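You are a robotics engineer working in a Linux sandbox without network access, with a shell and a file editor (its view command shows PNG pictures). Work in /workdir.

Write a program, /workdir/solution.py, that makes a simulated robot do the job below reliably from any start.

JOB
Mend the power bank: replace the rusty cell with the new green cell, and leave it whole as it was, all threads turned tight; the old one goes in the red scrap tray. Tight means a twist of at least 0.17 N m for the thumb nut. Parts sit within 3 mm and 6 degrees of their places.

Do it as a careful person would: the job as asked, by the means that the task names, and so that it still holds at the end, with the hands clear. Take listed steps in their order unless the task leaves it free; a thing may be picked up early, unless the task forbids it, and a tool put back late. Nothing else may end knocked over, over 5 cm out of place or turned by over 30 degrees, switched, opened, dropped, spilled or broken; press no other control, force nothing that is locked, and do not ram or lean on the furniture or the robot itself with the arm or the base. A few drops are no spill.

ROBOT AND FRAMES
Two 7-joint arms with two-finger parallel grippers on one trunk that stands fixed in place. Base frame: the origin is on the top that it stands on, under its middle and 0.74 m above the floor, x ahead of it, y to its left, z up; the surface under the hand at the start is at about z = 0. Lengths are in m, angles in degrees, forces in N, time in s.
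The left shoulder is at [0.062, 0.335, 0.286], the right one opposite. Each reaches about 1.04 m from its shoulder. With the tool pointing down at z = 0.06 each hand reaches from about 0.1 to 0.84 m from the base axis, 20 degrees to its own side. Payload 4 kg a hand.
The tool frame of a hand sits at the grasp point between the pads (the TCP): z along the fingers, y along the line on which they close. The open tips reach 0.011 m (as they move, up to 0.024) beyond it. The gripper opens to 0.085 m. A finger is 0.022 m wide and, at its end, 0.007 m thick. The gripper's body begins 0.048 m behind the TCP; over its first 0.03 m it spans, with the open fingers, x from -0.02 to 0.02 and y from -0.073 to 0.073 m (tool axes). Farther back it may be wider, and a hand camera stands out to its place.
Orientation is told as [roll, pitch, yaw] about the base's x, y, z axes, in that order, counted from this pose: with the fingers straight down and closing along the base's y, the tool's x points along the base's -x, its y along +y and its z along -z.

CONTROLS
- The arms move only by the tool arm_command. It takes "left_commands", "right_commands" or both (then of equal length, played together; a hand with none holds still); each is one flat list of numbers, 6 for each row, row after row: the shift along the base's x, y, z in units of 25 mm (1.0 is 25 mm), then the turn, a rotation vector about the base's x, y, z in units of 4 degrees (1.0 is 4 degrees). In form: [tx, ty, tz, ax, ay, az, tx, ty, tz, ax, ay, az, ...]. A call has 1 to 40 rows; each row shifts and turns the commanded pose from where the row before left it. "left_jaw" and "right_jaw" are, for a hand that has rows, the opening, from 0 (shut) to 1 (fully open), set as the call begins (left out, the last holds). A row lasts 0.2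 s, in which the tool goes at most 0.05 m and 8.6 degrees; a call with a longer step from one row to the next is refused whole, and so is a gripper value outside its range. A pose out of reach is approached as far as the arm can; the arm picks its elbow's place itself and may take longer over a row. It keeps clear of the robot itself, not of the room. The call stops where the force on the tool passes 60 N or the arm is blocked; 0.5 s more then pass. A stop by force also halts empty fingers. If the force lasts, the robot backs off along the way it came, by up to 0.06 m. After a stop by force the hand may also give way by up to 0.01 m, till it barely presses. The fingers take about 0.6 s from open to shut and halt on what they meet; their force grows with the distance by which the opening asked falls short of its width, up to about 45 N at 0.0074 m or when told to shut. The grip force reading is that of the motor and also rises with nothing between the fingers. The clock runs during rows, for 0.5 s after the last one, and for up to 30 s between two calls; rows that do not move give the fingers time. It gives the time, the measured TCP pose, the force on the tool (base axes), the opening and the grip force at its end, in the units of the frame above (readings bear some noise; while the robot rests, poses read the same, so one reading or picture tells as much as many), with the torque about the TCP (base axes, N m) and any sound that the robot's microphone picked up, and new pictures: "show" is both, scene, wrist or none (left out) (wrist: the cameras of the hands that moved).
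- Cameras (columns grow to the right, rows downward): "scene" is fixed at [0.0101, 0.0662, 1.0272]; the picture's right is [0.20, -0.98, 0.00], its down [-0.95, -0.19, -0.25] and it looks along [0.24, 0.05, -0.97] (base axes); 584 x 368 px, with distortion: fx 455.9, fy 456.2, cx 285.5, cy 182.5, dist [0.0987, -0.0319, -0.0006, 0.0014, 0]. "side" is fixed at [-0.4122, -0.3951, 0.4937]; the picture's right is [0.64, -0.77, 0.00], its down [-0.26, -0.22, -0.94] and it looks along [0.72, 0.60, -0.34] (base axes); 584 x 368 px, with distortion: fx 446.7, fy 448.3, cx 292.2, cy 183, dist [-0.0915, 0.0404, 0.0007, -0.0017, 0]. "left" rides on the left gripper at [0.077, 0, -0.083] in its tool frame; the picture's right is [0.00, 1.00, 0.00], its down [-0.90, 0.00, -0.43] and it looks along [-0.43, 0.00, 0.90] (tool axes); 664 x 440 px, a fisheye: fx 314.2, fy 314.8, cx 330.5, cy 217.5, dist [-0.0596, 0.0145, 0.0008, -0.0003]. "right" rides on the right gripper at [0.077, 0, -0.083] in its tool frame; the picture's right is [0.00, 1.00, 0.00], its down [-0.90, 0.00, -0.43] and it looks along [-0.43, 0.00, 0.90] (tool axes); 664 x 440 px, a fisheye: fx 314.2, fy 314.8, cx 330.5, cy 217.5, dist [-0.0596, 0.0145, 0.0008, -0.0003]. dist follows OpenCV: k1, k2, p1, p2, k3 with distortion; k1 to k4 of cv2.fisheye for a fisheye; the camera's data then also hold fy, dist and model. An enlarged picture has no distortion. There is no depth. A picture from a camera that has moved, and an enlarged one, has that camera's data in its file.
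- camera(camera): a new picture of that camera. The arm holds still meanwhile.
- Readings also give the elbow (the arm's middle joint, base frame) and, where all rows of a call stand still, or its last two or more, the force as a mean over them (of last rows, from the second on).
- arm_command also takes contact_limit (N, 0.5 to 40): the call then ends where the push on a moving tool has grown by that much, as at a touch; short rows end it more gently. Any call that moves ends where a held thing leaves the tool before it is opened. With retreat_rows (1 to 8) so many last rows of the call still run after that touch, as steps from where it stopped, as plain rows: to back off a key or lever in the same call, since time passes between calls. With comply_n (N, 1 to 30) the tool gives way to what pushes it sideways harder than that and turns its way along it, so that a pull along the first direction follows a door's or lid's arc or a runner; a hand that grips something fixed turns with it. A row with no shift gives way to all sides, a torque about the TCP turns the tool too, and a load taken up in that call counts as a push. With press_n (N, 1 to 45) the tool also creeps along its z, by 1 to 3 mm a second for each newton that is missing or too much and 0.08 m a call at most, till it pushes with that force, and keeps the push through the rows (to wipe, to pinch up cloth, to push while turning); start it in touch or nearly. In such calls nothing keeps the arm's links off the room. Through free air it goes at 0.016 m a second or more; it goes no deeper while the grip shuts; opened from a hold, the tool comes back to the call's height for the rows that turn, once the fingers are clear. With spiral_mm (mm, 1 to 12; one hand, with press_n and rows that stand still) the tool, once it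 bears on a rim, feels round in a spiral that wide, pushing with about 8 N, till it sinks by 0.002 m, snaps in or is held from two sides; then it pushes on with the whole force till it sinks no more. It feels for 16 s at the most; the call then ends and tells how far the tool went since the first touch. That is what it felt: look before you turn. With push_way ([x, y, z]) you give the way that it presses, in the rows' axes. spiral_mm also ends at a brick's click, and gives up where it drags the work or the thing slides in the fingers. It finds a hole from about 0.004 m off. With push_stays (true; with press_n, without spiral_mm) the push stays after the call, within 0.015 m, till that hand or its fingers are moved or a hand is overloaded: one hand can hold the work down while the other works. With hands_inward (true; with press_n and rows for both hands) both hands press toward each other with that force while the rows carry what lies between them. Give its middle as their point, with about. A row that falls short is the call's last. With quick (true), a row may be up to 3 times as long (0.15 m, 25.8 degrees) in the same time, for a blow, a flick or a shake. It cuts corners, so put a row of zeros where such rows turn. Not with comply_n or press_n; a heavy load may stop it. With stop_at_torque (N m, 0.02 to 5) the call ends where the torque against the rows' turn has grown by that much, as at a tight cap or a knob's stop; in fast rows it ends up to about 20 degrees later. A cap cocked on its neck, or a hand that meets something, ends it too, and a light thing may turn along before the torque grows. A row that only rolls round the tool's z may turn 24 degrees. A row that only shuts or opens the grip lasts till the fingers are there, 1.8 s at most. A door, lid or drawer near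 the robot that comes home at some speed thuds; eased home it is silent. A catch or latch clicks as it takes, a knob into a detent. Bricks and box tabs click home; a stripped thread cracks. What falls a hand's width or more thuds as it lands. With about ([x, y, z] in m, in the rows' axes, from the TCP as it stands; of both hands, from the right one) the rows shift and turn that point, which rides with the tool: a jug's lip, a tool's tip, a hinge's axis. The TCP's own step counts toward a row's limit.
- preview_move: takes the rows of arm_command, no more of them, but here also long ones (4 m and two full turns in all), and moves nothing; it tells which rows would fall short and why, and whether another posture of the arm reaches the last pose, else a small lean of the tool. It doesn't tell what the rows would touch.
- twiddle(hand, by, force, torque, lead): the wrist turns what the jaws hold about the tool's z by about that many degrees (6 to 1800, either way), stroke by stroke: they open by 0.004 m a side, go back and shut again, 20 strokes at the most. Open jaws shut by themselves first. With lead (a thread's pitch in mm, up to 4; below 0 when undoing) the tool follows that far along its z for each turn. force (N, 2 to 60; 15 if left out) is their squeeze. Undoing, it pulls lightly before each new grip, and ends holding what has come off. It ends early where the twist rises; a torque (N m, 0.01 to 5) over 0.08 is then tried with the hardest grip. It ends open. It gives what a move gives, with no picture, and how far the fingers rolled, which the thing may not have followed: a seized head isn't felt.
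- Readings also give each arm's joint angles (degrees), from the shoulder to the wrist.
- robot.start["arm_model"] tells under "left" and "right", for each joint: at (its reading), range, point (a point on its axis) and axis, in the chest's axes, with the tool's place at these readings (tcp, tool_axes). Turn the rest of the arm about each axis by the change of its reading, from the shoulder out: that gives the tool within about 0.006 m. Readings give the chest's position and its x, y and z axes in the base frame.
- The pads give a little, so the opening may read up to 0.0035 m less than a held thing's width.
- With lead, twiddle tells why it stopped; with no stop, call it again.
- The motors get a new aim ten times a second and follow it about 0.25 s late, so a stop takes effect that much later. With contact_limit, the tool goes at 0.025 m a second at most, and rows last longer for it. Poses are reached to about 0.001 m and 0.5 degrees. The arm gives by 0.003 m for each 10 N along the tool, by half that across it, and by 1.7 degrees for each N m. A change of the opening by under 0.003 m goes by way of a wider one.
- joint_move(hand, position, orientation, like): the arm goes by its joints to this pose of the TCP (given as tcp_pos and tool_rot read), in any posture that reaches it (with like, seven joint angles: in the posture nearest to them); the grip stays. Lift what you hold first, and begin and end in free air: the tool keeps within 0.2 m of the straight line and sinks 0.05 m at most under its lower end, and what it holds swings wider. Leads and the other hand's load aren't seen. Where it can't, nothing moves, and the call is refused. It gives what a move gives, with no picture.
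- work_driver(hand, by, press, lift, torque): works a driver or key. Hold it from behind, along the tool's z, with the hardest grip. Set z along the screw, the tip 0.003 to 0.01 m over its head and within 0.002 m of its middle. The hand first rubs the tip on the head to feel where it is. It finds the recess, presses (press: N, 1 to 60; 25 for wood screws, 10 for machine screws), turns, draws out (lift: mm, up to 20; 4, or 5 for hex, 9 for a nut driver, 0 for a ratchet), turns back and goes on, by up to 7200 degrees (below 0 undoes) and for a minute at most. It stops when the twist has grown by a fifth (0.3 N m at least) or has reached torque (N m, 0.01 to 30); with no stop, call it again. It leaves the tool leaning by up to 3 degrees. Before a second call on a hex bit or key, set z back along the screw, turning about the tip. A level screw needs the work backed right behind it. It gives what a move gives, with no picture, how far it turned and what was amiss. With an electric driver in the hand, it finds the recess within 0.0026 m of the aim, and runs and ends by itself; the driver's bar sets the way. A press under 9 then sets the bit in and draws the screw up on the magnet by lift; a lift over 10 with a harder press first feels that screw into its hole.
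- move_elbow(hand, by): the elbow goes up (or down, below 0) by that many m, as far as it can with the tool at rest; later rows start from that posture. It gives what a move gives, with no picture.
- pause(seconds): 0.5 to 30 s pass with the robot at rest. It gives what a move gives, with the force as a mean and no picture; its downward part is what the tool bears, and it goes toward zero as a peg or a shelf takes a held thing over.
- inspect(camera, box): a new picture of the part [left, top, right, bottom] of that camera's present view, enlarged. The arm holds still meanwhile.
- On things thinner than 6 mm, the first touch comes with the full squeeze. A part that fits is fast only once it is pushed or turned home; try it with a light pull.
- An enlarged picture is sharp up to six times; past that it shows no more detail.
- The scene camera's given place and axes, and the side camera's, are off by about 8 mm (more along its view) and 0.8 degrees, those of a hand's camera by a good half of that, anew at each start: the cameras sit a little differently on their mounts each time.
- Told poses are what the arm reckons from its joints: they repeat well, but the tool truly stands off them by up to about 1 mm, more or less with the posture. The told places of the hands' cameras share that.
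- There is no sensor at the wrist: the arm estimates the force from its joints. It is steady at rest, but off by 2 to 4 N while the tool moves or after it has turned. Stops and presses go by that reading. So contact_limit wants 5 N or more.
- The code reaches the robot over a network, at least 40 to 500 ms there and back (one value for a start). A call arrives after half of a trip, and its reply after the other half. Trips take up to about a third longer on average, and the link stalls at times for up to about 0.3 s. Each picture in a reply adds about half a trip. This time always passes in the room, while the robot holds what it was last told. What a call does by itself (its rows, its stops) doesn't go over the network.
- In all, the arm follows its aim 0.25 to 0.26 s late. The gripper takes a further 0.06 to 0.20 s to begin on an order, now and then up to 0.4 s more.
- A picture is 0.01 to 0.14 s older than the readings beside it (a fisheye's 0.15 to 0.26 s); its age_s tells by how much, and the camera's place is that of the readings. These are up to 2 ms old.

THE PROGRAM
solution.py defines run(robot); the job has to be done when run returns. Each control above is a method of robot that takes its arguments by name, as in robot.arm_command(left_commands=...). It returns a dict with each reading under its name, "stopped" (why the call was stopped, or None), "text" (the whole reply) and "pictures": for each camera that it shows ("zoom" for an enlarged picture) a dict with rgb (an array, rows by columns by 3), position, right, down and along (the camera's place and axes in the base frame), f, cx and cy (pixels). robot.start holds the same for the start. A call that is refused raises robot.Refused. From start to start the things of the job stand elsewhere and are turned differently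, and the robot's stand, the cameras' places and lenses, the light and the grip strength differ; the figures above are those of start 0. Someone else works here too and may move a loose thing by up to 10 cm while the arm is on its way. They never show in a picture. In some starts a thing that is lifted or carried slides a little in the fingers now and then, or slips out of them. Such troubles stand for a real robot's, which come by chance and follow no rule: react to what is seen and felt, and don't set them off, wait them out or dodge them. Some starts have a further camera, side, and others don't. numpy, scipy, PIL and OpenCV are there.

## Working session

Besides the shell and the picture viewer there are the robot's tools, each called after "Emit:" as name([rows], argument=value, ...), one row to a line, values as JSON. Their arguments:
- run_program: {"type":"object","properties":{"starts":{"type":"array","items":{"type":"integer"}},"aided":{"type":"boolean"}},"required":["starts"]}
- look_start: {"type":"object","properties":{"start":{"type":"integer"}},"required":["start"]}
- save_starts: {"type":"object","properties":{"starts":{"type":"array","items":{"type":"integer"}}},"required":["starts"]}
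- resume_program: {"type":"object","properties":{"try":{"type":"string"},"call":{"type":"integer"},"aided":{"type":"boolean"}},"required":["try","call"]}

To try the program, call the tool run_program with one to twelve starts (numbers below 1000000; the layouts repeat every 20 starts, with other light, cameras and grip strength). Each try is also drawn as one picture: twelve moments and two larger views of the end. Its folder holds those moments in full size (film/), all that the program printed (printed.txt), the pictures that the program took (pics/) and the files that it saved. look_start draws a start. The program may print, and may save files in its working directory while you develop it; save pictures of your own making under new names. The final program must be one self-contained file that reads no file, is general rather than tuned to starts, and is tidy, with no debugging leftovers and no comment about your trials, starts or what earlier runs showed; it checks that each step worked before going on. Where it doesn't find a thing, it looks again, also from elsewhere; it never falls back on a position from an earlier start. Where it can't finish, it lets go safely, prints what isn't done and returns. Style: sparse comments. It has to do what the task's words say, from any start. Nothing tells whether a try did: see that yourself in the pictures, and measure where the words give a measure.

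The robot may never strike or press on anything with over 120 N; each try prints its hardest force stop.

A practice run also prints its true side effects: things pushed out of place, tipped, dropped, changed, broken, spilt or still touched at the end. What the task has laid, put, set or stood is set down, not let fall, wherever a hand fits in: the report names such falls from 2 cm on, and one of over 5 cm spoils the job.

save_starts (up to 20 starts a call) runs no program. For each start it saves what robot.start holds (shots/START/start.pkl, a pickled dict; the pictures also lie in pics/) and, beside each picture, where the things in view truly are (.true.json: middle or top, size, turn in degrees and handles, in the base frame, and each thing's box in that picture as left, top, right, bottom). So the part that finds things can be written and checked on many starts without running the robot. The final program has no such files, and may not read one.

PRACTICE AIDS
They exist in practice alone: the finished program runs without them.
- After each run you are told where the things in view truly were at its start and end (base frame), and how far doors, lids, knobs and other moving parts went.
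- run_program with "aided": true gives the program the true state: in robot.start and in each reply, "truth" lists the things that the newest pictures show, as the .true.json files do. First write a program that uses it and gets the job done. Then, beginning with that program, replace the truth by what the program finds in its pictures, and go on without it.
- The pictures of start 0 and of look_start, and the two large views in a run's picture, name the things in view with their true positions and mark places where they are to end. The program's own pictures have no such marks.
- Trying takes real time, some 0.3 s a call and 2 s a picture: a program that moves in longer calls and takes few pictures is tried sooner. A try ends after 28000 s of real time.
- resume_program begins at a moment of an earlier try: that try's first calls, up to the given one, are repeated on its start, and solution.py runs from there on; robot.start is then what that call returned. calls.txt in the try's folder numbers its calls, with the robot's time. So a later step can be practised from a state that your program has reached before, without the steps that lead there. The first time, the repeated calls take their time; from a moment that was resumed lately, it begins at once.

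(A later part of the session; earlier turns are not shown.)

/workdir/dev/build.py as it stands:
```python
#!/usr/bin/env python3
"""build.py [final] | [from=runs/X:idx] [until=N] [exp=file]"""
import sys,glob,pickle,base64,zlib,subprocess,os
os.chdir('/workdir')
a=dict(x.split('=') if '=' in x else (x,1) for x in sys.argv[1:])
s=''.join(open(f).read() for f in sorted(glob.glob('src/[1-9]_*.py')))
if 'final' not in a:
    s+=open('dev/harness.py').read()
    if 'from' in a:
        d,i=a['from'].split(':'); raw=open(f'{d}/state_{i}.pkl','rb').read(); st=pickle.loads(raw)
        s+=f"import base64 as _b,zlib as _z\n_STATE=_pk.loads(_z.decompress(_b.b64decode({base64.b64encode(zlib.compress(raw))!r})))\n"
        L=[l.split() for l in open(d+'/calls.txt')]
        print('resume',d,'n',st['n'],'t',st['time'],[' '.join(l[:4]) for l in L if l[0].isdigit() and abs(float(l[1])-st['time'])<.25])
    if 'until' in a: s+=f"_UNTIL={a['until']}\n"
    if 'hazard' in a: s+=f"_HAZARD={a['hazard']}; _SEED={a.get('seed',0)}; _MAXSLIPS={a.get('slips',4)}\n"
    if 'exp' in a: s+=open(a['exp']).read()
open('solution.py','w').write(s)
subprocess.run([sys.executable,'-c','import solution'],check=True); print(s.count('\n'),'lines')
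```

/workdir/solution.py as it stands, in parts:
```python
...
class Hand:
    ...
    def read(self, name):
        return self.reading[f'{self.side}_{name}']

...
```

```bash
cd /workdir && python3 dev/build.py final && awk 'length>120{print FILENAME":"FNR": "length": "$0}' src/*.py; python3 -m pyflakes solution.py 2>&1 | head; python3 - <<'E'
import re,ast
s=open('/workdir/solution.py').read(); t=ast.parse(s)
names=set()
for n in ast.walk(t):
    if isinstance(n,(ast.FunctionDef,ast.ClassDef)): names.add(n.name)
for n in t.body:
    if isinstance(n,ast.Assign):
        for x in ast.walk(n.targets[0]):
            if isinstance(x,ast.Name): names.add(x.id)
    if isinstance(n,(ast.Import,ast.ImportFrom)): names|={a.asname or a.name for a in n.names}
print([n for n in names if len(re.findall(r'\b'+n+r'\b',s))<2])
for c in re.findall(r"^    '(\w+)': lambda",s,re.M): print(c,len(re.findall(r"['( ]"+c+r"[' ]",s)),end='; ')
E
```

```text
1599 lines
src/1_vision.py:289: 121:         found = [edges(view, frame, max(reach * share, .0012)) for view, frame in zip(views, frames(parameters(values)))]
src/3_hand.py:135: 122:         return sum(np.exp(-(norm(difference(tool, bad)[3:]) / 15) ** 2) for bad in self.mishaps if apart(tool, bad) < .08)
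src/3_hand.py:188: 122:         return [downward(self.shoulder + spin('z', sweep * share) @ (near + shift * share), turn_of(start) + turn * share)
src/4_work.py:81: 123:             self.travel(max(options, key=lambda option: self.ease(space, option) - norm(difference(option, tool)[:3]) / 4))
src/4_work.py:93: 124:         return [self.look_down_on(spot + spin('z', outward + twist) @ (radius, 0, 0), height, (twist, twist / 2, 100, -100))
src/5_job.py:232: 122:         tip, quality = refine(views, [(STUD, 'bare')], pose((*seat[:2, 3], STUD_TOP)), (.001, .001, .0004, 0, 0, 0), .002)
python3.13: No module named pyflakes
[]
table 6; yellow 2; blue 4; red 4; green 3; rust 3; tarnished 2; white 4; black 3; dark 2; grey 2; bare 5; 
```

```bash
cd /workdir && wc -l src/*.py solution.py && awk 'length>120 {print FILENAME":"FNR": "$0}' src/*.py
```

```text
   300 src/1_vision.py
   186 src/2_things.py
   282 src/3_hand.py
   517 src/4_work.py
   314 src/5_job.py
  1599 solution.py
  3198 total
src/1_vision.py:289:         found = [edges(view, frame, max(reach * share, .0012)) for view, frame in zip(views, frames(parameters(values)))]
src/3_hand.py:135:         return sum(np.exp(-(norm(difference(tool, bad)[3:]) / 15) ** 2) for bad in self.mishaps if apart(tool, bad) < .08)
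src/3_hand.py:188:         return [downward(self.shoulder + spin('z', sweep * share) @ (near + shift * share), turn_of(start) + turn * share)
src/4_work.py:81:             self.travel(max(options, key=lambda option: self.ease(space, option) - norm(difference(option, tool)[:3]) / 4))
src/4_work.py:93:         return [self.look_down_on(spot + spin('z', outward + twist) @ (radius, 0, 0), height, (twist, twist / 2, 100, -100))
src/5_job.py:232:         tip, quality = refine(views, [(STUD, 'bare')], pose((*seat[:2, 3], STUD_TOP)), (.001, .001, .0004, 0, 0, 0), .002)
```

```bash
cd /workdir && cat src/4_work.py
```

```text
# ---------------------------------------------------------------- seeing and getting about

TRUNK = [box((-.1, .082), (-.025, .025), (0, .12)), box((-.046, .046), (-.046, .046), (0, .07)),
         box((-.04, .02), (-.02, .02), (0, .44))]
SURVEY = [(.33, .18), (.36, 0), (.27, -.16)]
LOWEST_TRAVEL = .105


class Scout:
    """Looks for things, and moves a hand clear of them."""

    def __init__(self, robot):
        self.hands = [Hand(robot, 'right'), Hand(robot, 'left')]
        self.hand = None
        self.room = Room()
        self.bank = None
        self.surveys = 0
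        self.hood, self.board = Thing('hood', HOOD), Thing('contact board', BOARD)
        self.nuts = [Thing('first thumb nut', NUT), Thing('second thumb nut', NUT)]
        self.cell, self.rusty, self.tray = Thing('new cell', CELL), Thing('rusty cell', RUSTY), Thing('tray', TRAY)
        self.things = [self.hood, self.board, *self.nuts, self.cell, self.rusty, self.tray]
        self.load = self.hold = None

    def on_bank(self, frame):
        along, across, up = (inv(self.bank) @ frame)[:3, 3]
        return abs(along) < .085 and abs(across) < .045 and up > .04

    def space(self, *but):
        solids = TRUNK + [lathe((.068, 0), (.068, .36)) + hand.shoulder * (1, 1, 0) for hand in self.hands]
        if self.bank is not None:
            solids.append(apply(self.bank, box((-.08, .08), (-.022, .022), (0, BANK_TOP))))
        return self.room.space(solids + [thing.corners for thing in self.things
                                         if thing.pose is not None and thing not in (self.load, *but)])

    def clearances(self, space, tool, opening):
        """The room round the hand's body, its fingers and its load, in that order."""
        balls = np.vstack([BODY_BALLS, finger_balls(opening)])
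        if self.load:
            corners = apply(self.hold, self.load.kind.solid)
            points = np.vstack([corners[::max(len(corners) // 12, 1)], self.hold[:3, 3]])
            points = np.vstack([points, (points + points[::-1]) / 2, (points + np.roll(points, 4, 0)) / 2])
            balls = np.vstack([balls, np.c_[points, np.zeros(len(points))]])
        points = apply(tool, balls[:, :3])
        return np.minimum(space(points), np.where(balls[:, 3], np.inf, points[:, 2])) - balls[:, 3]

    def travel(self, goal):
        """Go to the goal, as low as the things on the way allow."""
        hand, space, crowding = self.hand, self.space(), {}
        hand.unwind()
        for height in np.arange(LOWEST_TRAVEL, SAFE_HEIGHT + .01, .01):
            route = hand.route(hand.raised(goal, height), .015, hand.raised(hand.tool, height))
            room = np.array([self.clearances(space, tool, hand.opening) for tool in route])
            wanted = np.minimum(np.minimum(room[0], room[-1]) - .003, .01)
            wanted[len(BODY_BALLS):] = .01
            crowding[height] = np.maximum(wanted - room, 0).sum()
            if not crowding[height]:
                break
        height, pace = min(crowding, key=crowding.get), .025 if self.load else .04
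        hand.lift(height, pace)
        way_down = hand.way_up(goal, height)[::-1]
        for point in way_down + [goal] * (not np.allclose(way_down[-1], goal)):
            hand.move(point, pace)

    def look(self):
        view = self.hand.look()
        self.room.carve(view)
        return view

    def ease(self, space, tool):
        """How well a pose suits the hand for a picture; all that are free and in reach count the same."""
        room = self.clearances(space, tool, self.hand.opening).min()
        return min(room, .01) - .02 * self.hand.mishaps_near(tool) - (not self.hand.reaches(tool))

    def look_from(self, tool):
        """Take a picture from that pose, or from the nearest one above it that is free and in reach."""
        space = self.space()
        options = [self.hand.raised(tool, height) for height in np.arange(LOWEST_TRAVEL - .03, SAFE_HEIGHT + .01, .02)]
        with suppress(Shortfall):
            self.travel(max(options, key=lambda option: self.ease(space, option) - norm(difference(option, tool)[:3]) / 4))
        return self.look()

    def look_down_on(self, spot, height, twists):
        """A picture from right over a spot, with the first of the wrist's twists that is in reach."""
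        tools = [downward((*spot[:2], height), bearing(spot - self.hand.shoulder) + twist) @ pose((-.077, 0, 0))
                 for twist in twists]
        return self.look_from(next(filter(self.hand.reaches, tools), tools[0]))

    def look_round(self, spot, height, radius):
        """Pictures of a spot from several sides."""
        outward = bearing(spot - self.hand.shoulder)
        return [self.look_down_on(spot + spin('z', outward + twist) @ (radius, 0, 0), height, (twist, twist / 2, 100, -100))
                for twist in (-110, 0, 110)]

    def survey(self):
        """Pictures of the whole work area, each time from other places."""
        self.hand.lift(min(SAFE_HEIGHT, self.hand.tool[2, 3] + .1))
        aside = spin('z', 137 * self.surveys) @ (.06 * (self.surveys > 0), 0, 0)
        self.surveys += 1
        return [self.look_from(downward(aside + (x, y * self.hand.outside, SAFE_HEIGHT), 0)) for x, y in SURVEY]

    def use(self, hand):
        """Work with this hand from now on; the other one gets out of the way."""
        if hand is not self.hand:
            for other in self.hands:
                if other is not hand:
                    other.park()
            hand.wake()
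            self.hand = hand
        if self.bank is not None and not hand.eye.calibrated:
            self.calibrate(self.survey(), self.hood.pose[2, 3])

    def calibrate(self, views, height):
        """Find the hood at that height, and from pictures all round it how the camera sits on the hand."""
        hand, hood = self.hand, self.hood

        def adjust(views, reach):
            mount, start = hand.eye.mount, hood.pose
            step, quality = fit(
                views, HOOD.marks,
                lambda step: [view.camera @ inv(view.told @ nudged(mount, step[:6])) @ nudged(start, step[6:])
                              for view in views], (.007, .007, .008, .6, .6, .6, .015, .015, 0, 0, 0, 6), reach)
            hand.eye.mount, hood.pose = nudged(mount, step[:6]), nudged(start, step[6:])
            return quality

        if hood.pose is None or tilt(hood.pose) < 5:
            found = [item for view in views for item in sightings(view, HOOD, UPRIGHT, height)]
            if not found:
                raise Trouble('the hood is not to be seen')
            hood.pose = facing_as(max(found, key=lambda item: item[0])[1], hood)
        hand.jaws(.085)
        adjust(views, .02)
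        close = []
        for twist, rise in (-110, .17), (-100, .07), (-45, .09), (0, .07), (10, .17), (50, .09), (105, .07), (110, .17):
            turn = bearing(hood.pose[:3, 3] - hand.shoulder) + twist
            along = .06 * np.cos(np.radians(turn - bearing(hood.pose[:, 0])))
            close.append(self.look_down_on(apply(hood.pose, (along, 0, 0)), hood.top + rise, [twist]))
            adjust(views + close, .025)
        if np.median(adjust(close, .004)) < .55:
            hand.eye.mount = pose()
            raise Trouble('the pictures of the hood do not agree')
        hand.eye.calibrated = True
        return views + close

    def measure(self, thing, views, frame, reach):
        """Fit the thing near that pose; gives its pose, whether it rests squarely, and the fit's quality."""
        kind = thing.kind
        turn = 0 if kind.round and abs(frame[2, 2]) > .9 else 6
        square, fair = refine(views, kind.marks, frame, (reach, reach, .0007, 0, 0, turn), reach)
        if fair.mean() < .7:
            askew, better = refine(views, kind.marks, frame, (reach, reach, .006, 7, 7, turn), reach)
            if better.mean() > fair.mean() + .2:
                return askew, False, better
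        return square, True, fair

    def resting_places(self, thing):
        """The thing's axes, and the height of what it lies on, for each way in which it may have come to rest."""
        kind, levels = thing.kind, [0]
        if thing.pose is not None and apart(thing.pose, self.bank) < .15 and kind in (HOOD, BOARD, NUT):
            top = CASE_TOP if kind is HOOD else HOOD_TOP if self.on_bank(self.hood.pose) else CELL_TOP
            levels += [top] if kind is NUT else [top, top + .013, top + .026]
        return product([UPRIGHT] if kind in (BOARD, TRAY) else [UPRIGHT, LYING], levels)

    def candidates(self, thing, views):
        """Yield what looks like the thing in the pictures."""
        lookalikes = [other.pose[:3, 3] for other in self.things if thing.kind.round and other is not thing
                      and other.pose is not None and other.kind not in (HOOD, TRAY)]
        for view, (axes, level) in product(views, self.resting_places(thing)):
            for likeness, frame in sightings(view, thing.kind, axes, level + resting_height(thing.kind, axes)):
                if level and not self.on_bank(frame):
                    continue
                frame, square, quality = self.measure(thing, views, frame, .01)
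                quality = np.sort(quality)[-2:].mean()
                if quality > .5 and all(norm(frame[:3, 3] - other) > .012 for other in lookalikes):
                    far = 0 if thing.pose is None else apart(frame, thing.pose)
                    yield Find(likeness + 2 * quality - 2 * far, quality, frame, square and not level)

    def search(self, thing, views=()):
        """Find a thing that is not where it was thought to be."""
        def nearby():
            return [] if thing.pose is None else self.look_round(thing.pose[:3, 3], .2, .06)

        found = []
        for take_pictures in (lambda: views), nearby, self.survey:
            found += self.candidates(thing, take_pictures())
            if found and max(found).quality > .7:
                break
        if not found:
            raise Trouble(f'the {thing.name} is not to be seen')
        thing.settled = max(found).square
        self.note(thing, facing_as(max(found).pose, thing))
        if thing.kind.spots and (thing.kind is not CELL or tilt(thing.pose) > 45):
            ways = [thing.pose @ pose(axes=spin('x', roll)) for roll in range(0, 360, 180 if thing.kind.round else 90)]
            thing.pose = max(ways, key=lambda way: self.shows_spots(thing, way))

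    def shows_spots(self, thing, frame):
        """How plainly the thing's spots are seen where that pose has them; zero where they would face the table."""
        kind, centre = thing.kind, frame[:3, 3]
        outward = np.sign(kind.spots[0][2]) * frame[:3, 2]
        if outward[2] < -.5:
            return 0
        side, period = (frame[:3, 1], 180) if outward[2] > .9 else (outward, 360)
        turn = bearing(side) - bearing(centre - self.hand.shoulder)
        twists = sorted(range(-120, 121, 30), key=lambda twist: abs(wrap(twist - turn, period)) + abs(twist) / 10)
        view = self.look_down_on(centre + .1 * outward, thing.top + .08, twists)
        if kind.round:
            view = self.hand.zoom(view, centre, kind.size * 1.3)
        frame, *_ = self.measure(thing, [view], frame, .003)
        contrasts = [view.contrast(frame @ pose(spot)) for spot in kind.spots]
        return min((contrast - .4 for contrast in contrasts if contrast is not None), default=.01)

    def note(self, thing, frame):
        thing.pose = frame
        if thing.bottom < .01:
            self.room.cap(thing.corners, .015, 0)

    def close_views(self, tool, top, aside):
        """Two pictures over a thing of that height, the last from right behind the tool pose."""
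        hover, space = backed(tool, max(top + .06, LOWEST_TRAVEL) - tool[2, 3]), self.space()
        options = [hover @ pose(spin('z', turn) @ (-aside, 0, 0)) for turn in (0, 45, -45, 90, -90)]
        first = max(options, key=lambda tool: min(self.ease(space, tool), 0))
        return [self.look_from(first), self.look_from(hover)]

    def lies_otherwise(self, thing, views):
        """Whether the pictures plainly show the thing near by, but shifted or turned over."""
        found = [find for find in self.candidates(thing, views) if apart(find.pose, thing.pose) < .06]
        if not found or max(found).quality < .7:
            return False
        return apart(max(found).pose, thing.pose) > .01 or abs(max(found).pose[:3, 2] @ thing.pose[:3, 2]) < .5

    def confirm(self, thing, views):
        """Measure the thing's pose; gives whether it was about where it was thought to be."""
        expected = thing.pose
        frame, square, quality = self.measure(thing, views, expected, .006)
        doubtful = thing.kind is NUT and quality.mean() < .75 and self.lies_otherwise(thing, views)
        if doubtful or quality.min() < .3 or quality.mean() < .45:
            self.search(thing, views)
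            return False
        thing.settled &= square
        self.note(thing, frame)
        return apart(frame, expected) < .01

    def check_neighbours(self, thing):
        """A thing that has moved may have knocked those that lie near it."""
        for other in *self.nuts, self.cell:
            if other is not thing and other.bottom < .01 and apart(other.pose, thing.pose) < thing.kind.size + .06:
                views = self.look_round(other.pose[:3, 3], .17, .04)
                if self.lies_otherwise(other, views):
                    self.search(other, views)

    def locate(self, thing, tool):
        """Measure the thing from over the tool's pose on it; gives whether that grip still suits."""
        expected = thing.pose
        if self.confirm(thing, self.close_views(tool, thing.top, .055 if thing.kind.round else .025)):
            return True
        change = difference(thing.pose, expected)
        return norm(change[:3]) < .003 and norm(change[3:]) < 6


# ---------------------------------------------------------------- taking and putting

def needs_new_grip(thing, grip):
    """All but a cell must be held in line to be fitted."""
    return thing.kind in (NUT, HOOD, BOARD) and (lean_of(grip) > 4 or not thing.kind.round and abs(grip[1, 1]) < .9)


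def hood_grip(lean, turn):
    """A leaning hand takes the hood by the end that it comes from."""
    return backed(pose((np.sign(lean) * .058, 0, 0), spin('y', lean) @ spin('z', turn) @ DOWN), HOOD.rise)


def board_grip(lean, turn):
    aim = pose((0, 0, BOARD.pivot), spin('z', turn) @ spin('y', lean) @ DOWN)
    return tips_above(backed(aim, BOARD.rise - BOARD.pivot), .0023)


def end_grips(thing):
    """Grips on the two ends of a round thing that lies on its side."""
    centre, heading = thing.pose[:3, 3], spin('z', bearing(thing.pose[:3, 2]))
    for roll, turn in product(range(-30, 31, 15), (90, -90)):
        leaning = heading @ spin('x', roll)
        frame, aim = pose(centre, leaning @ LYING), pose(centre, leaning @ spin('z', turn) @ DOWN)
        yield frame, inv(frame) @ tips_above(backed(aim, .013), thing.bottom + .002, thing.kind.span[2])


def half_way_rests(kind):
    """Ways to rest between two quarter turns, each with the grip that sets the thing straight from there."""
    if kind is HOOD:
        return [(spin('y', -90 * end), hood_grip(45 * end, 90 - 90 * end)) for end in (1, -1)]
    return [(LYING, pose((0, 0, kind.pivot), spin('y', -60)) @ pose((0, 0, .02), DOWN))] if kind.round else []


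class Carrier(Scout):
    """Takes things up and sets them down."""

    def awkwardness(self, hand, space, tool, opening):
        over_table = apply(tool, BODY_BALLS[:, :3])[:, 2] - BODY_BALLS[:, 3]
        if over_table.min() < .008 or not (hand.reaches(tool) and hand.reaches(backed(tool, .07))):
            return np.inf
        body, fingers, _ = np.split(self.clearances(space, tool, opening), np.cumsum([len(BODY_BALLS), 6]))
        crowding = 1e4 * np.sum(np.maximum(.025 - np.r_[body, fingers], 0) ** 2) + 2000 * np.maximum(-body, 0).sum()
        stretch = 50 * max(abs(norm(hand.wrist(tool)) - .48) - .18, 0)
        leaning = (lean_of(tool) / 14) ** 2 + 4 * (lean_of(tool) > 8)
        twisting = (hand.twist(tool) / 110) ** 2 + max(abs(hand.twist(tool)) - 125, 0) / 2
        return crowding + stretch + leaning + twisting + 30 * hand.mishaps_near(tool)

    def changeover(self, hand):
        return 0 if hand is self.hand else 8 if hand.eye.calibrated else 60

    def round_grips(self, thing):
        kind, axis = thing.kind, thing.pose[:3, 2]
        toppled = 8 < tilt(thing.pose) < 172
        hemmed_in = kind is not NUT and self.on_bank(thing.pose)
        turns = bearing(axis if toppled else self.bank[:, 0]) + np.arange(0, 360, 180 if toppled or hemmed_in else 15)
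        pivots = {kind.pivot, -kind.pivot} if tilt(thing.pose) > 45 else [kind.pivot]
        for turn, pivot, lean in product(turns, pivots, (0, -15, 15, -30, 30, -45, 45)):
            heading = spin('z', turn)
            slope = np.degrees(np.arctan2(axis @ heading[:, 0], axis[2]))
            frame = pose(thing.pose[:3, 3], heading @ spin('y', slope))
            aim = pose(apply(frame, (0, 0, pivot)), heading @ spin('y', lean) @ DOWN)
            grip = inv(frame) @ tips_above(backed(aim, kind.rise - kind.pivot), thing.bottom + .002)
            yield frame, tips_above(grip, .002 - resting_height(kind)) if abs(slope) < 120 else grip

    def grips(self, thing):
        """Ways to grip the thing: its own frame, and the tool's pose in that frame."""
        if thing.kind is HOOD:
            return [(thing.pose, pose(axes=spin('x', roll)) @ hood_grip(lean, turn))
                    for roll, lean, turn in product(range(0, 360, 90), range(-75, 76, 15), (0, 180))]
        if thing.kind is BOARD:
            return [(thing.pose, board_grip(*way)) for way in product(range(-30, 31, 15), range(0, 360, 90))]
        return [*self.round_grips(thing), *(end_grips(thing) if abs(tilt(thing.pose) - 90) < 12 else ())]

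    def best_grip(self, thing, goals):
        """The hand, the thing's frame and the tool's pose on it that suit both taking and putting it."""
        kind, space, cleared = thing.kind, self.space(thing), self.space(thing, self.tray)
        options = [(self.awkwardness(hand, space, frame @ grip, kind.opening(grip)) + self.changeover(hand)
                    + thing.detour * needs_new_grip(thing, grip), hand, frame, grip)
                   for frame, grip in self.grips(thing) for hand in self.hands]
        lowest, best = np.inf, None
        for cost, hand, frame, grip in sorted(options, key=lambda option: option[0]):
            for extra, goal in goals:
                if cost + extra < lowest:
                    total = cost + extra + self.awkwardness(hand, cleared, goal @ grip, kind.opening(grip))
                    if total < lowest:
                        lowest, best = total, (hand, frame, grip)
        return best

    def choose_grip(self, thing, goals):
        """Change to the hand that is best for the thing; gives the tool's pose on it."""
        for _ in range(8):
            if not (best := self.best_grip(thing, goals)):
                raise Trouble(f'the {thing.name} or its place is out of reach')
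            hand, thing.pose, grip = best
            self.use(hand)
            if hand.gets_to(thing.pose @ grip):
                break
            hand.mishaps.append(thing.pose @ grip)
        return grip

    def open_to(self, opening):
        self.hand.lift(LOWEST_TRAVEL)
        self.hand.jaws(opening)

    def close_on(self, thing, tool):
        def feel_to(goal, pace):
            if hand.touch(goal, 9, pace) and hand.tool[2, 3] > goal[2, 3] + .003:
                hand.mishaps.append(tool)
                hand.move(backed(hand.tool, .03), .012, .008)
                raise Trouble(f'the hand met something over the {thing.name}')

        hand = self.hand
        hover = backed(tool, thing.top + .036 - tool[2, 3])
        if norm(np.cross(hand.tool[:3, 3] - tool[:3, 3], tool[:3, 2])) > .015:
            self.travel(backed(hover, .03))
        if self.clearances(self.space(thing), hover, hand.opening)[:len(BODY_BALLS)].min() < .015:
            feel_to(backed(hover, .004), .01)
        hand.align(hover)
        feel_to(tool, .005)
        hand.jaws(0)
        if abs(hand.opening - thing.kind.width(inv(thing.pose) @ tool) + .001) > .004:
            raise Trouble(f'the fingers missed the {thing.name}')

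    def take_hold(self, thing, hold):
        self.load, self.hold, self.hand.held_width = thing, hold, self.hand.opening
        self.hold[1, 3] = 0

    def take(self, thing, goals):
        """Grip the thing in a way that suits one of the goals; gives whether it was where it was thought to be."""
        grip = self.choose_grip(thing, goals)
        self.open_to(thing.kind.opening(grip))
        if not self.locate(thing, thing.pose @ grip):
            self.check_neighbours(thing)
            return False
        self.close_on(thing, thing.pose @ grip)
        self.take_hold(thing, inv(self.hand.tool) @ thing.pose)
        return True

    def fetch(self, thing, goals):
        """Take the thing for one of the goals; one that lies awry is first set straight, by quarter turns."""
        for _ in range(8):
            straight = thing is self.rusty or thing.settled and tilt(thing.pose) < 45
            ready = straight and self.best_grip(thing, goals)
            if self.take(thing, goals if ready else self.waiting_places(thing)):
                if ready and not needs_new_grip(thing, self.hold):
                    return
                self.set_aside()
                thing.detour += 20
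        raise Trouble(f'the {thing.name} does not stay put')

    @property
    def carried(self):
        return self.hand.tool @ self.hold

    def raise_load(self):
        """Lift the load straight off what it rests on."""
        hand = self.hand
        height = BANK_TOP + .012 if self.on_bank(self.carried) else .03
        rise = height - apply(self.carried, self.load.kind.solid)[:, 2].min()
        if rise > .002 and (stopped := hand.touch(shifted(hand.tool, z=rise), 20)):
            raise Trouble(f'the {self.load.name} does not come away: {stopped}')

    def check_hold(self):
        """See how the load sits in the fingers; gives the picture, with the load blanked out."""
        kind, view = self.load.kind, self.look()
        close = self.hand.zoom(view, self.carried[:3, 3], 1.2 * kind.size) if kind.round else view
        marks = HELD_MARKS.get(kind, kind.marks)
        spread = np.array((.002, .0005, .003, 0, 4, 0) if kind.round else (.003, .001, .003, .7, 4, 1))
        (step, still), (slide, slid) = [
            fit([close], marks, lambda step: [view.tool @ nudged(self.hold, step)], spread * share, .008 * share)
            for share in (.15, 1)]
        if slid > max(still + .08, .38):
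            self.hold = nudged(self.hold, slide)
        elif still > .3:
            self.hold = nudged(self.hold, step)
        view.cover(kind.solid * 1.15, self.carried)
        return view

    def bring(self, goal, clearance):
        """Carry the load to that height over its goal; gives a picture from there."""
        self.raise_load()
        self.travel(shifted(goal, z=clearance) @ inv(self.hold))
        return self.check_hold()

    def gap(self, goal):
        return self.carried[2, 3] - goal[2, 3]

    def let_go(self, goal):
        hand, thing = self.hand, self.load
        hand.jaws(hand.opening + GAPE)
        self.load, thing.settled = None, True
        self.note(thing, goal)
        hand.move(backed(hand.tool, max(thing.top + .04 - hand.tool[2, 3], .03)), .012)

    def choose_goal(self, goals):
        space, hand = self.space(self.tray), self.hand
        costs = [extra + self.awkwardness(hand, space, goal @ inv(self.hold), hand.opening + GAPE)
                 + abs(wrap(turn_of(goal @ inv(self.hold)) - turn_of(hand.tool))) / 180 for extra, goal in goals]
        if min(costs) == np.inf:
            raise Trouble(f'the place for the {self.load.name} is out of reach')
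        return goals[int(np.argmin(costs))][1]

    def lower(self, goal):
        """Set the load down at the goal that it hangs over."""
        hand = self.hand
        hand.move(shifted(goal, z=self.gap(goal)) @ inv(self.hold), .012)
        if not hand.touch(shifted(goal, z=-.008) @ inv(self.hold), 6, .004) or abs(self.gap(goal)) > .007:
            self.room.fill(apply(goal, self.load.kind.solid), .07)
            raise Trouble(f'the {self.load.name} did not come to rest')
        self.let_go(goal)

    def set_aside(self):
        goal = self.choose_goal(self.waiting_places(self.load))
        self.bring(goal, .04)
        self.lower(goal)

    def waiting_places(self, thing):
        """Poses on bare table near the bank for a thing to wait at, with a cost each."""
        kind, space = thing.kind, self.space(thing)
        grid = np.stack(np.meshgrid(np.arange(.08, .6, .02), np.arange(-.45, .46, .02), [0]), -1).reshape(-1, 3)
        off_range = [abs(norm((grid - hand.shoulder)[:, :2], axis=1) - .47) for hand in self.hands]
        remote = 5 * norm(grid - self.bank[:3, 3], axis=1) + 10 * np.maximum(np.array(off_range) - .15, 0).sum(axis=0)
        remote += 8 * (space(np.linspace(self.bank[:3, 3], grid, 16) + (0, 0, .17)).min(axis=0) < .04)
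        remote += 30 * (off_range[self.hands.index(self.hand)] > .21)
        length, width, _ = kind.solid.max(0)
        footprint = box(np.linspace(-length, length, 9), np.linspace(-width, width, 3), [0])
        turns = [0] if kind.round else range(0, 180, 30)
        room = np.array([space(grid[:, None] + footprint @ spin('z', turn).T).min(axis=1) for turn in turns])
        cost = remote + 3000 * np.maximum(.06 - room, 0) ** 2
        best = {index for off in off_range
                for index in sorted(zip(*np.nonzero((room > .02) & (off < .2))), key=cost.__getitem__)[:24]}
        if not best:
            raise Trouble(f'there is no room for the {thing.name}')
        places = [(cost[i, j], pose(grid[j] + (0, 0, resting_height(kind)), spin('z', turns[i] + more)))
                  for i, j in sorted(best) for more in range(0, 360, 30 if kind.round else 180)]
        if tilt(thing.pose) > 45:
            for j, turn, (axes, grip) in product({j for _, j in best}, range(0, 360, 30), half_way_rests(kind)):
                frame = pose(grid[j] + (0, 0, resting_height(kind, axes)), spin('z', turn) @ axes)
                sequel = self.awkwardness(self.hand, space, frame @ grip, kind.opening(grip))
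                places.append((cost[:, j].min() + thing.detour + sequel, frame))
        return places

    def recover(self):
        """After trouble: set down what is still held, get the hand clear, and see how the load came to lie."""
        hand, thing = self.hand, self.load
        if thing and hand.holding:
            self.set_aside()
        elif hand:
            if thing:
                spot = (*self.carried[:2, 3], resting_height(thing.kind))
                thing.pose, self.load = pose(spot, spin('z', bearing(self.carried[:, 0]))), None
            hand.jaws(min(max(hand.opening + GAPE, .036), .085))
            hand.lift(max(hand.tool[2, 3], BANK_TOP + .04), .015)
        if thing:
            hand.jaws(.085)
            self.search(thing)
            self.check_neighbours(thing)
```

```bash
cd /workdir && cat src/5_job.py
```

```text
# ---------------------------------------------------------------- the job

STROKE = 220
TIGHT = .27
NUT_ENTRY = .0048
NUT_OPENING = NUT.opening(pose())
RUSTY_SHARE = .3
TRIES = 10


class Job(Carrier):
    slot = None

    def seat(self, kind, along=0.):
        return self.bank @ pose((along, 0, kind.seat))

    def find_parts(self):
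        self.use(self.hands[0])
        views = self.survey()
        if self.bank is None:
            pictures = self.calibrate(views, HOOD.seat)
            self.room = Room()
            for view in pictures:
                self.room.carve(view)
            self.bank = shifted(self.hood.pose, z=-HOOD.seat)
            self.room.cap(self.hood.corners, .03, BANK_TOP)
            self.board.pose = self.seat(BOARD)
            for nut, side in zip(self.nuts, (1, -1)):
                nut.pose = self.seat(NUT, side * STUD_OFFSET)
        self.search(self.tray, views)
        self.search(self.cell, views)

    # ------------------------------------------------------------ opening

    def turn_nut(self, degrees, strokes, grip):
        """Turn the gripped nut in long strokes of the wrist; ends open."""
        hand = self.hand
        axis = hand.tool
        for stroke in range(strokes):
            if stroke:
                hand.roll(-degrees)
                hand.move(shifted(axis, z=stroke * degrees / 360 * THREAD_PITCH_MM / 1000))
                hand.jaws(grip)
            hand.roll(degrees)
            hand.jaws(.033)

    def over_stud(self, frame, twist):
        return downward(frame[:3, 3] + (0, 0, NUT.rise), bearing(frame[:3, 3] - self.hand.shoulder) + twist)

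    def on_stud(self, nut):
        return any(norm((nut.pose - self.seat(NUT, side * STUD_OFFSET))[:3, 3]) < .007 for side in (1, -1))

    def grip_on_stud(self, nut, twist):
        space = self.space(nut)
        self.use(min(self.hands, key=lambda hand: self.changeover(hand) + self.awkwardness(
            hand, space, downward(nut.pose[:3, 3] + (0, 0, NUT.rise), bearing(nut.pose[:3, 3] - hand.shoulder)),
            NUT_OPENING)))
        self.open_to(NUT_OPENING)
        if not self.locate(nut, self.over_stud(nut.pose, twist)):
            raise Trouble(f'the {nut.name} is not on its stud')
        self.close_on(nut, self.over_stud(nut.pose, twist))

    def unscrew(self, nut):
        if not self.on_stud(nut):
            return self.lay_aside(nut)
        self.grip_on_stud(nut, -STROKE / 2)
        hand = self.hand
        self.turn_nut(STROKE, 8, 0)
        hand.roll(-STROKE / 2)
        for _ in range(3):
            if 'come off' in (hand.call('twiddle', hand=hand.side, by=-900, lead=-THREAD_PITCH_MM, force=25) or ''):
                break
        else:
            raise Trouble(f'the {nut.name} does not come off')
        hand.jaws(0)
        self.take_hold(nut, inv(pose((0, 0, NUT.rise), DOWN)))
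        self.set_aside()

    def lay_aside(self, thing):
        for _ in range(4):
            if thing.settled and thing.bottom < .01:
                return
            if self.take(thing, self.waiting_places(thing)):
                return self.set_aside()
        raise Trouble(f'the {thing.name} does not stay put')

    # ------------------------------------------------------------ the cells

    def read_cells(self):
        """Measure the bank by its cells' white rings; gives the pictures and the rings' heights by slot."""
        ends = [self.seat(CELL) @ pose((0, 0, CELL.rise), spin('z', turn) @ DOWN) for turn in (0, 180)]
        self.hand.lift(LOWEST_TRAVEL)
        self.hand.jaws(.06)
        views = self.close_views(min(ends, key=lambda tool: abs(self.hand.twist(tool))), BANK_TOP - .01, .05)
        rings = {}
        for slot in range(-2, 3):
            expected = self.bank @ pose((slot * CELL_PITCH, 0, CELL_TOP - .001))
            frame, quality = refine(views, [(RING, 'white')], expected, (.002, .002, .002, 0, 0, 0), .004)
            if quality.min() > .55:
                rings[slot] = frame[:3, 3]
        if len(rings) < 3:
            raise Trouble('the cells are not to be seen')
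        direction, centre = np.polyfit(list(rings), list(rings.values()), 1)
        self.bank = pose(centre * (1, 1, 0), spin('z', bearing(direction)))
        return views, {slot: ring[2] for slot, ring in rings.items()}

    def rust_by_slot(self):
        views, _ = self.read_cells()
        top = lathe((.003, CELL_TOP), (.006, CELL_TOP))
        return {slot: np.nanmean([view.share('rust', apply(self.bank, top + (slot * CELL_PITCH, 0, 0)))
                                  for view in views]) for slot in range(-2, 3)}

    @property
    def socket(self):
        return self.seat(CELL, self.slot * CELL_PITCH)

    def locate(self, thing, tool):
        """A cell that stands in the socket is measured by its neighbours."""
        if thing.kind not in (CELL, RUSTY) or apart(thing.pose, self.socket) > .005 or thing.top > CELL_TOP + .02:
            return super().locate(thing, tool)
        self.read_cells()
        thing.pose = pose((*self.socket[:2, 3], thing.pose[2, 3]), thing.pose[:3, :3])
        self.open_to(thing.kind.opening(pose()))
        self.travel(backed(tool, BANK_TOP + .04 - tool[2, 3]))
        return True

    def search(self, thing, views=()):
        """A cell that was lost over the socket may have dropped into it."""
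        if thing.kind in (CELL, RUSTY) and self.slot is not None and apart(thing.pose, self.socket) < .04:
            if self.rust_by_slot()[self.slot] > RUSTY_SHARE if thing is self.rusty else self.socket_filled():
                thing.pose, thing.settled = self.socket, True
                return
        super().search(thing, views)

    def socket_filled(self):
        _, heights = self.read_cells()
        return abs(heights.get(self.slot, 0) - np.median(list(heights.values()))) < .002

    def find_rusty_cell(self):
        rust = self.rust_by_slot()
        slot = max(rust, key=rust.get)
        if rust[slot] < RUSTY_SHARE:
            raise Trouble('no cell looks rusty')
        self.slot = slot
        self.rusty.pose = self.socket

    def tray_places(self):
        floor = self.tray.pose @ pose((0, 0, TRAY_FLOOR - resting_height(TRAY)))
        standing = [(20 * np.hypot(x, y), floor @ pose((x, y, resting_height(RUSTY)), spin('z', turn)))
                    for x in (-.03, 0, .03) for y in (-.015, 0, .015) for turn in range(0, 360, 30)]
        lying = [(3, floor @ pose((0, 0, resting_height(RUSTY, LYING)), spin('z', turn) @ spin('y', slope)))
                 for turn in (0, 180) for slope in (90, -90)]
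        return standing + lying

    def in_tray(self, thing):
        return np.all(abs(apply(inv(self.tray.pose), thing.corners)[:, :2]) < TRAY.solid.max(0)[:2])

    def scrap_rusty_cell(self):
        if self.in_tray(self.rusty):
            return
        self.fetch(self.rusty, self.tray_places())
        for _ in range(3):
            goal = self.choose_goal(self.tray_places())
            if self.confirm(self.tray, [self.bring(goal, .04)]):
                break
        else:
            raise Trouble('the tray does not keep its place')
        grip = inv(self.hold)
        self.lower(goal)
        self.locate(self.rusty, goal @ grip)
        if not self.in_tray(self.rusty):
            raise Trouble('the rusty cell is not in the tray')

    def fit_on(self, goal, entry, slack, spacing, aside=0.):
        """Lower the load into its seat; where it catches at the entry height, try again round about."""
        hand, thing = self.hand, self.load
        clearance = BANK_TOP + .012 - apply(goal, thing.kind.solid)[:, 2].min()
        offsets = [spin('z', angle) @ (spacing, 0, 0) for angle in (0, 180, 60, 240, 120, 300)]
        for offset in [np.zeros(3)] * 2 + offsets:
            self.bring(shifted(goal, *self.bank[:3, 1] * aside), clearance)
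            aim = shifted(goal, *offset)
            hand.move(shifted(aim, z=clearance) @ inv(self.hold))
            if hand.touch(shifted(aim, z=entry + .005) @ inv(self.hold), 10):
                continue
            hand.align(shifted(aim, z=entry + .005) @ inv(self.hold))
            if not thing.kind.round:
                hand.touch(shifted(hand.tool, z=-.011), 10, .003)
                self.check_hold()
                if tilt(self.carried) > 2 or self.gap(goal) > entry - .002:
                    continue
            hand.touch(shifted(hand.tool, z=-self.gap(goal) - .005), 10, .004)
            if self.gap(goal) < slack:
                return
        raise Trouble(f'the {thing.name} does not go into its place')

    def insert_cell(self):
        def sockets():
            return [(0, self.socket @ pose(axes=spin('z', turn))) for turn in (0, 180)]

        if tilt(self.cell.pose) < 45:
            self.choose_grip(self.cell, sockets())
        if self.socket_filled() and apart(self.cell.pose, self.socket) < .005:
            return
        self.fetch(self.cell, sockets())
        goal = self.choose_goal(sockets())
        self.fit_on(goal, .036, .016, .0018, aside=.022)
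        self.let_go(goal)
        if not self.socket_filled():
            self.cell.pose = shifted(goal, z=.008)
            raise Trouble('the new cell does not stand home in its socket')

    # ------------------------------------------------------------ closing

    def put_back(self, thing, entry, slack):
        goal = self.seat(thing.kind)
        self.fetch(thing, [(0, goal)])
        self.fit_on(goal, entry, slack, .0013)
        self.let_go(goal)
        views = self.close_views(goal @ inv(self.hold), thing.top, .03)
        thing.pose, quality = refine(views, thing.kind.marks, goal, (.002, .002, .004, 2, 2, 1), .007)
        if quality.min() < .45 or abs(thing.pose[2, 3] - goal[2, 3]) > .0025 or tilt(thing.pose) > 1.5:
            raise Trouble(f'the {thing.name} does not lie home')

    def find_stud(self, seat):
        """The nut's seat, corrected by enlarged pictures of the stud taken past the held nut."""
        hand, views = self.hand, []
        for back in .03, 0:
            view = self.look_from(shifted(seat, z=.04) @ inv(self.hold) @ pose((-back, 0, 0)))
            views.append(hand.zoom(view, seat[:3, 3], .012))
        tip, quality = refine(views, [(STUD, 'bare')], pose((*seat[:2, 3], STUD_TOP)), (.001, .001, .0004, 0, 0, 0), .002)
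        return pose((*tip[:2, 3], NUT.seat), seat[:3, :3]) if quality.min() > .4 else seat

    def set_on_stud(self, nut, side):
        seat = self.seat(NUT, side * STUD_OFFSET)
        self.fetch(nut, [(0, seat @ pose(axes=spin('z', turn))) for turn in range(0, 360, 90)])
        hand = self.hand
        goal = self.over_stud(seat, STROKE / 2) @ pose((0, 0, NUT.rise), DOWN)
        self.bring(goal, .045)
        goal = self.find_stud(goal)
        self.check_hold()
        hand.align(shifted(goal, z=NUT_ENTRY + .009) @ inv(self.hold))
        hand.touch(shifted(hand.tool, z=-.014), 6, .003)
        if self.gap(goal) > NUT_ENTRY + .002:
            hand.send([REST] * 2, press_n=8, spiral_mm=4)
        if abs(self.gap(goal) - NUT_ENTRY) > .0025:
            raise Trouble(f'the {nut.name} does not go onto its stud')
        self.load, nut.pose = None, goal

    def screw_on(self, nut, side):
        if self.on_stud(nut):
            self.grip_on_stud(nut, STROKE / 2)
        else:
            self.set_on_stud(nut, side)
        hand = self.hand
        self.turn_nut(-STROKE, 8, .02)
        hand.roll(STROKE / 2)
        for _ in range(3):
            stopped = hand.call('twiddle', hand=hand.side, by=720, lead=THREAD_PITCH_MM, torque=TIGHT, force=15)
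            if stopped and 'torque' in stopped:
                break
        else:
            raise Trouble(f'the {nut.name} does not come tight')
        hand.jaws(NUT_OPENING)
        hand.lift(BANK_TOP + .04, .012)
        views = self.close_views(self.over_stud(nut.pose, 0), BANK_TOP, .055)
        nut.pose, quality = refine(views, NUT.marks, nut.pose, (.002, .002, .004, 0, 0, 0), .006)
        if quality.min() < .3 or nut.pose[2, 3] > NUT.seat + .0035:
            raise Trouble(f'the {nut.name} does not sit down on the hood')

    # ------------------------------------------------------------ all of it

    def steps(self):
        first, second = self.nuts
        return [('find the parts', self.find_parts),
                ('take off the first nut', lambda: self.unscrew(first)),
                ('take off the second nut', lambda: self.unscrew(second)),
                ('lift off the hood', lambda: self.lay_aside(self.hood)),
                ('lift off the contact board', lambda: self.lay_aside(self.board)),
                ('find the rusty cell', self.find_rusty_cell),
                ('put the rusty cell in the tray', self.scrap_rusty_cell),
                ('put in the new cell', self.insert_cell),
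                ('put back the contact board', lambda: self.put_back(self.board, .026, .008)),
                ('put back the hood', lambda: self.put_back(self.hood, .012, .003)),
                ('tighten the first nut', lambda: self.screw_on(first, 1)),
                ('tighten the second nut', lambda: self.screw_on(second, -1))]

    def persist(self, name, step, failures):
        """Do a step, recovering from trouble; gives whether it was done."""
        for attempt in range(TRIES):
            try:
                if attempt:
                    self.recover()
                step()
                return True
            except failures as trouble:
                print(f'Trying to {name}: {trouble}')
        return False

    def withdraw(self):
        if self.hand:
            self.hand.lift(.25)


def run(robot):
    job, failures = Job(robot), (Trouble, robot.Refused)
    steps = job.steps()
    while steps and job.persist(*steps[0], failures):
        steps.pop(0)
    if steps:
        print('Not done:', ', '.join(name for name, _ in steps))
        job.persist('let go', job.recover, failures)
    job.persist('get the hands clear', job.withdraw, failures)
```

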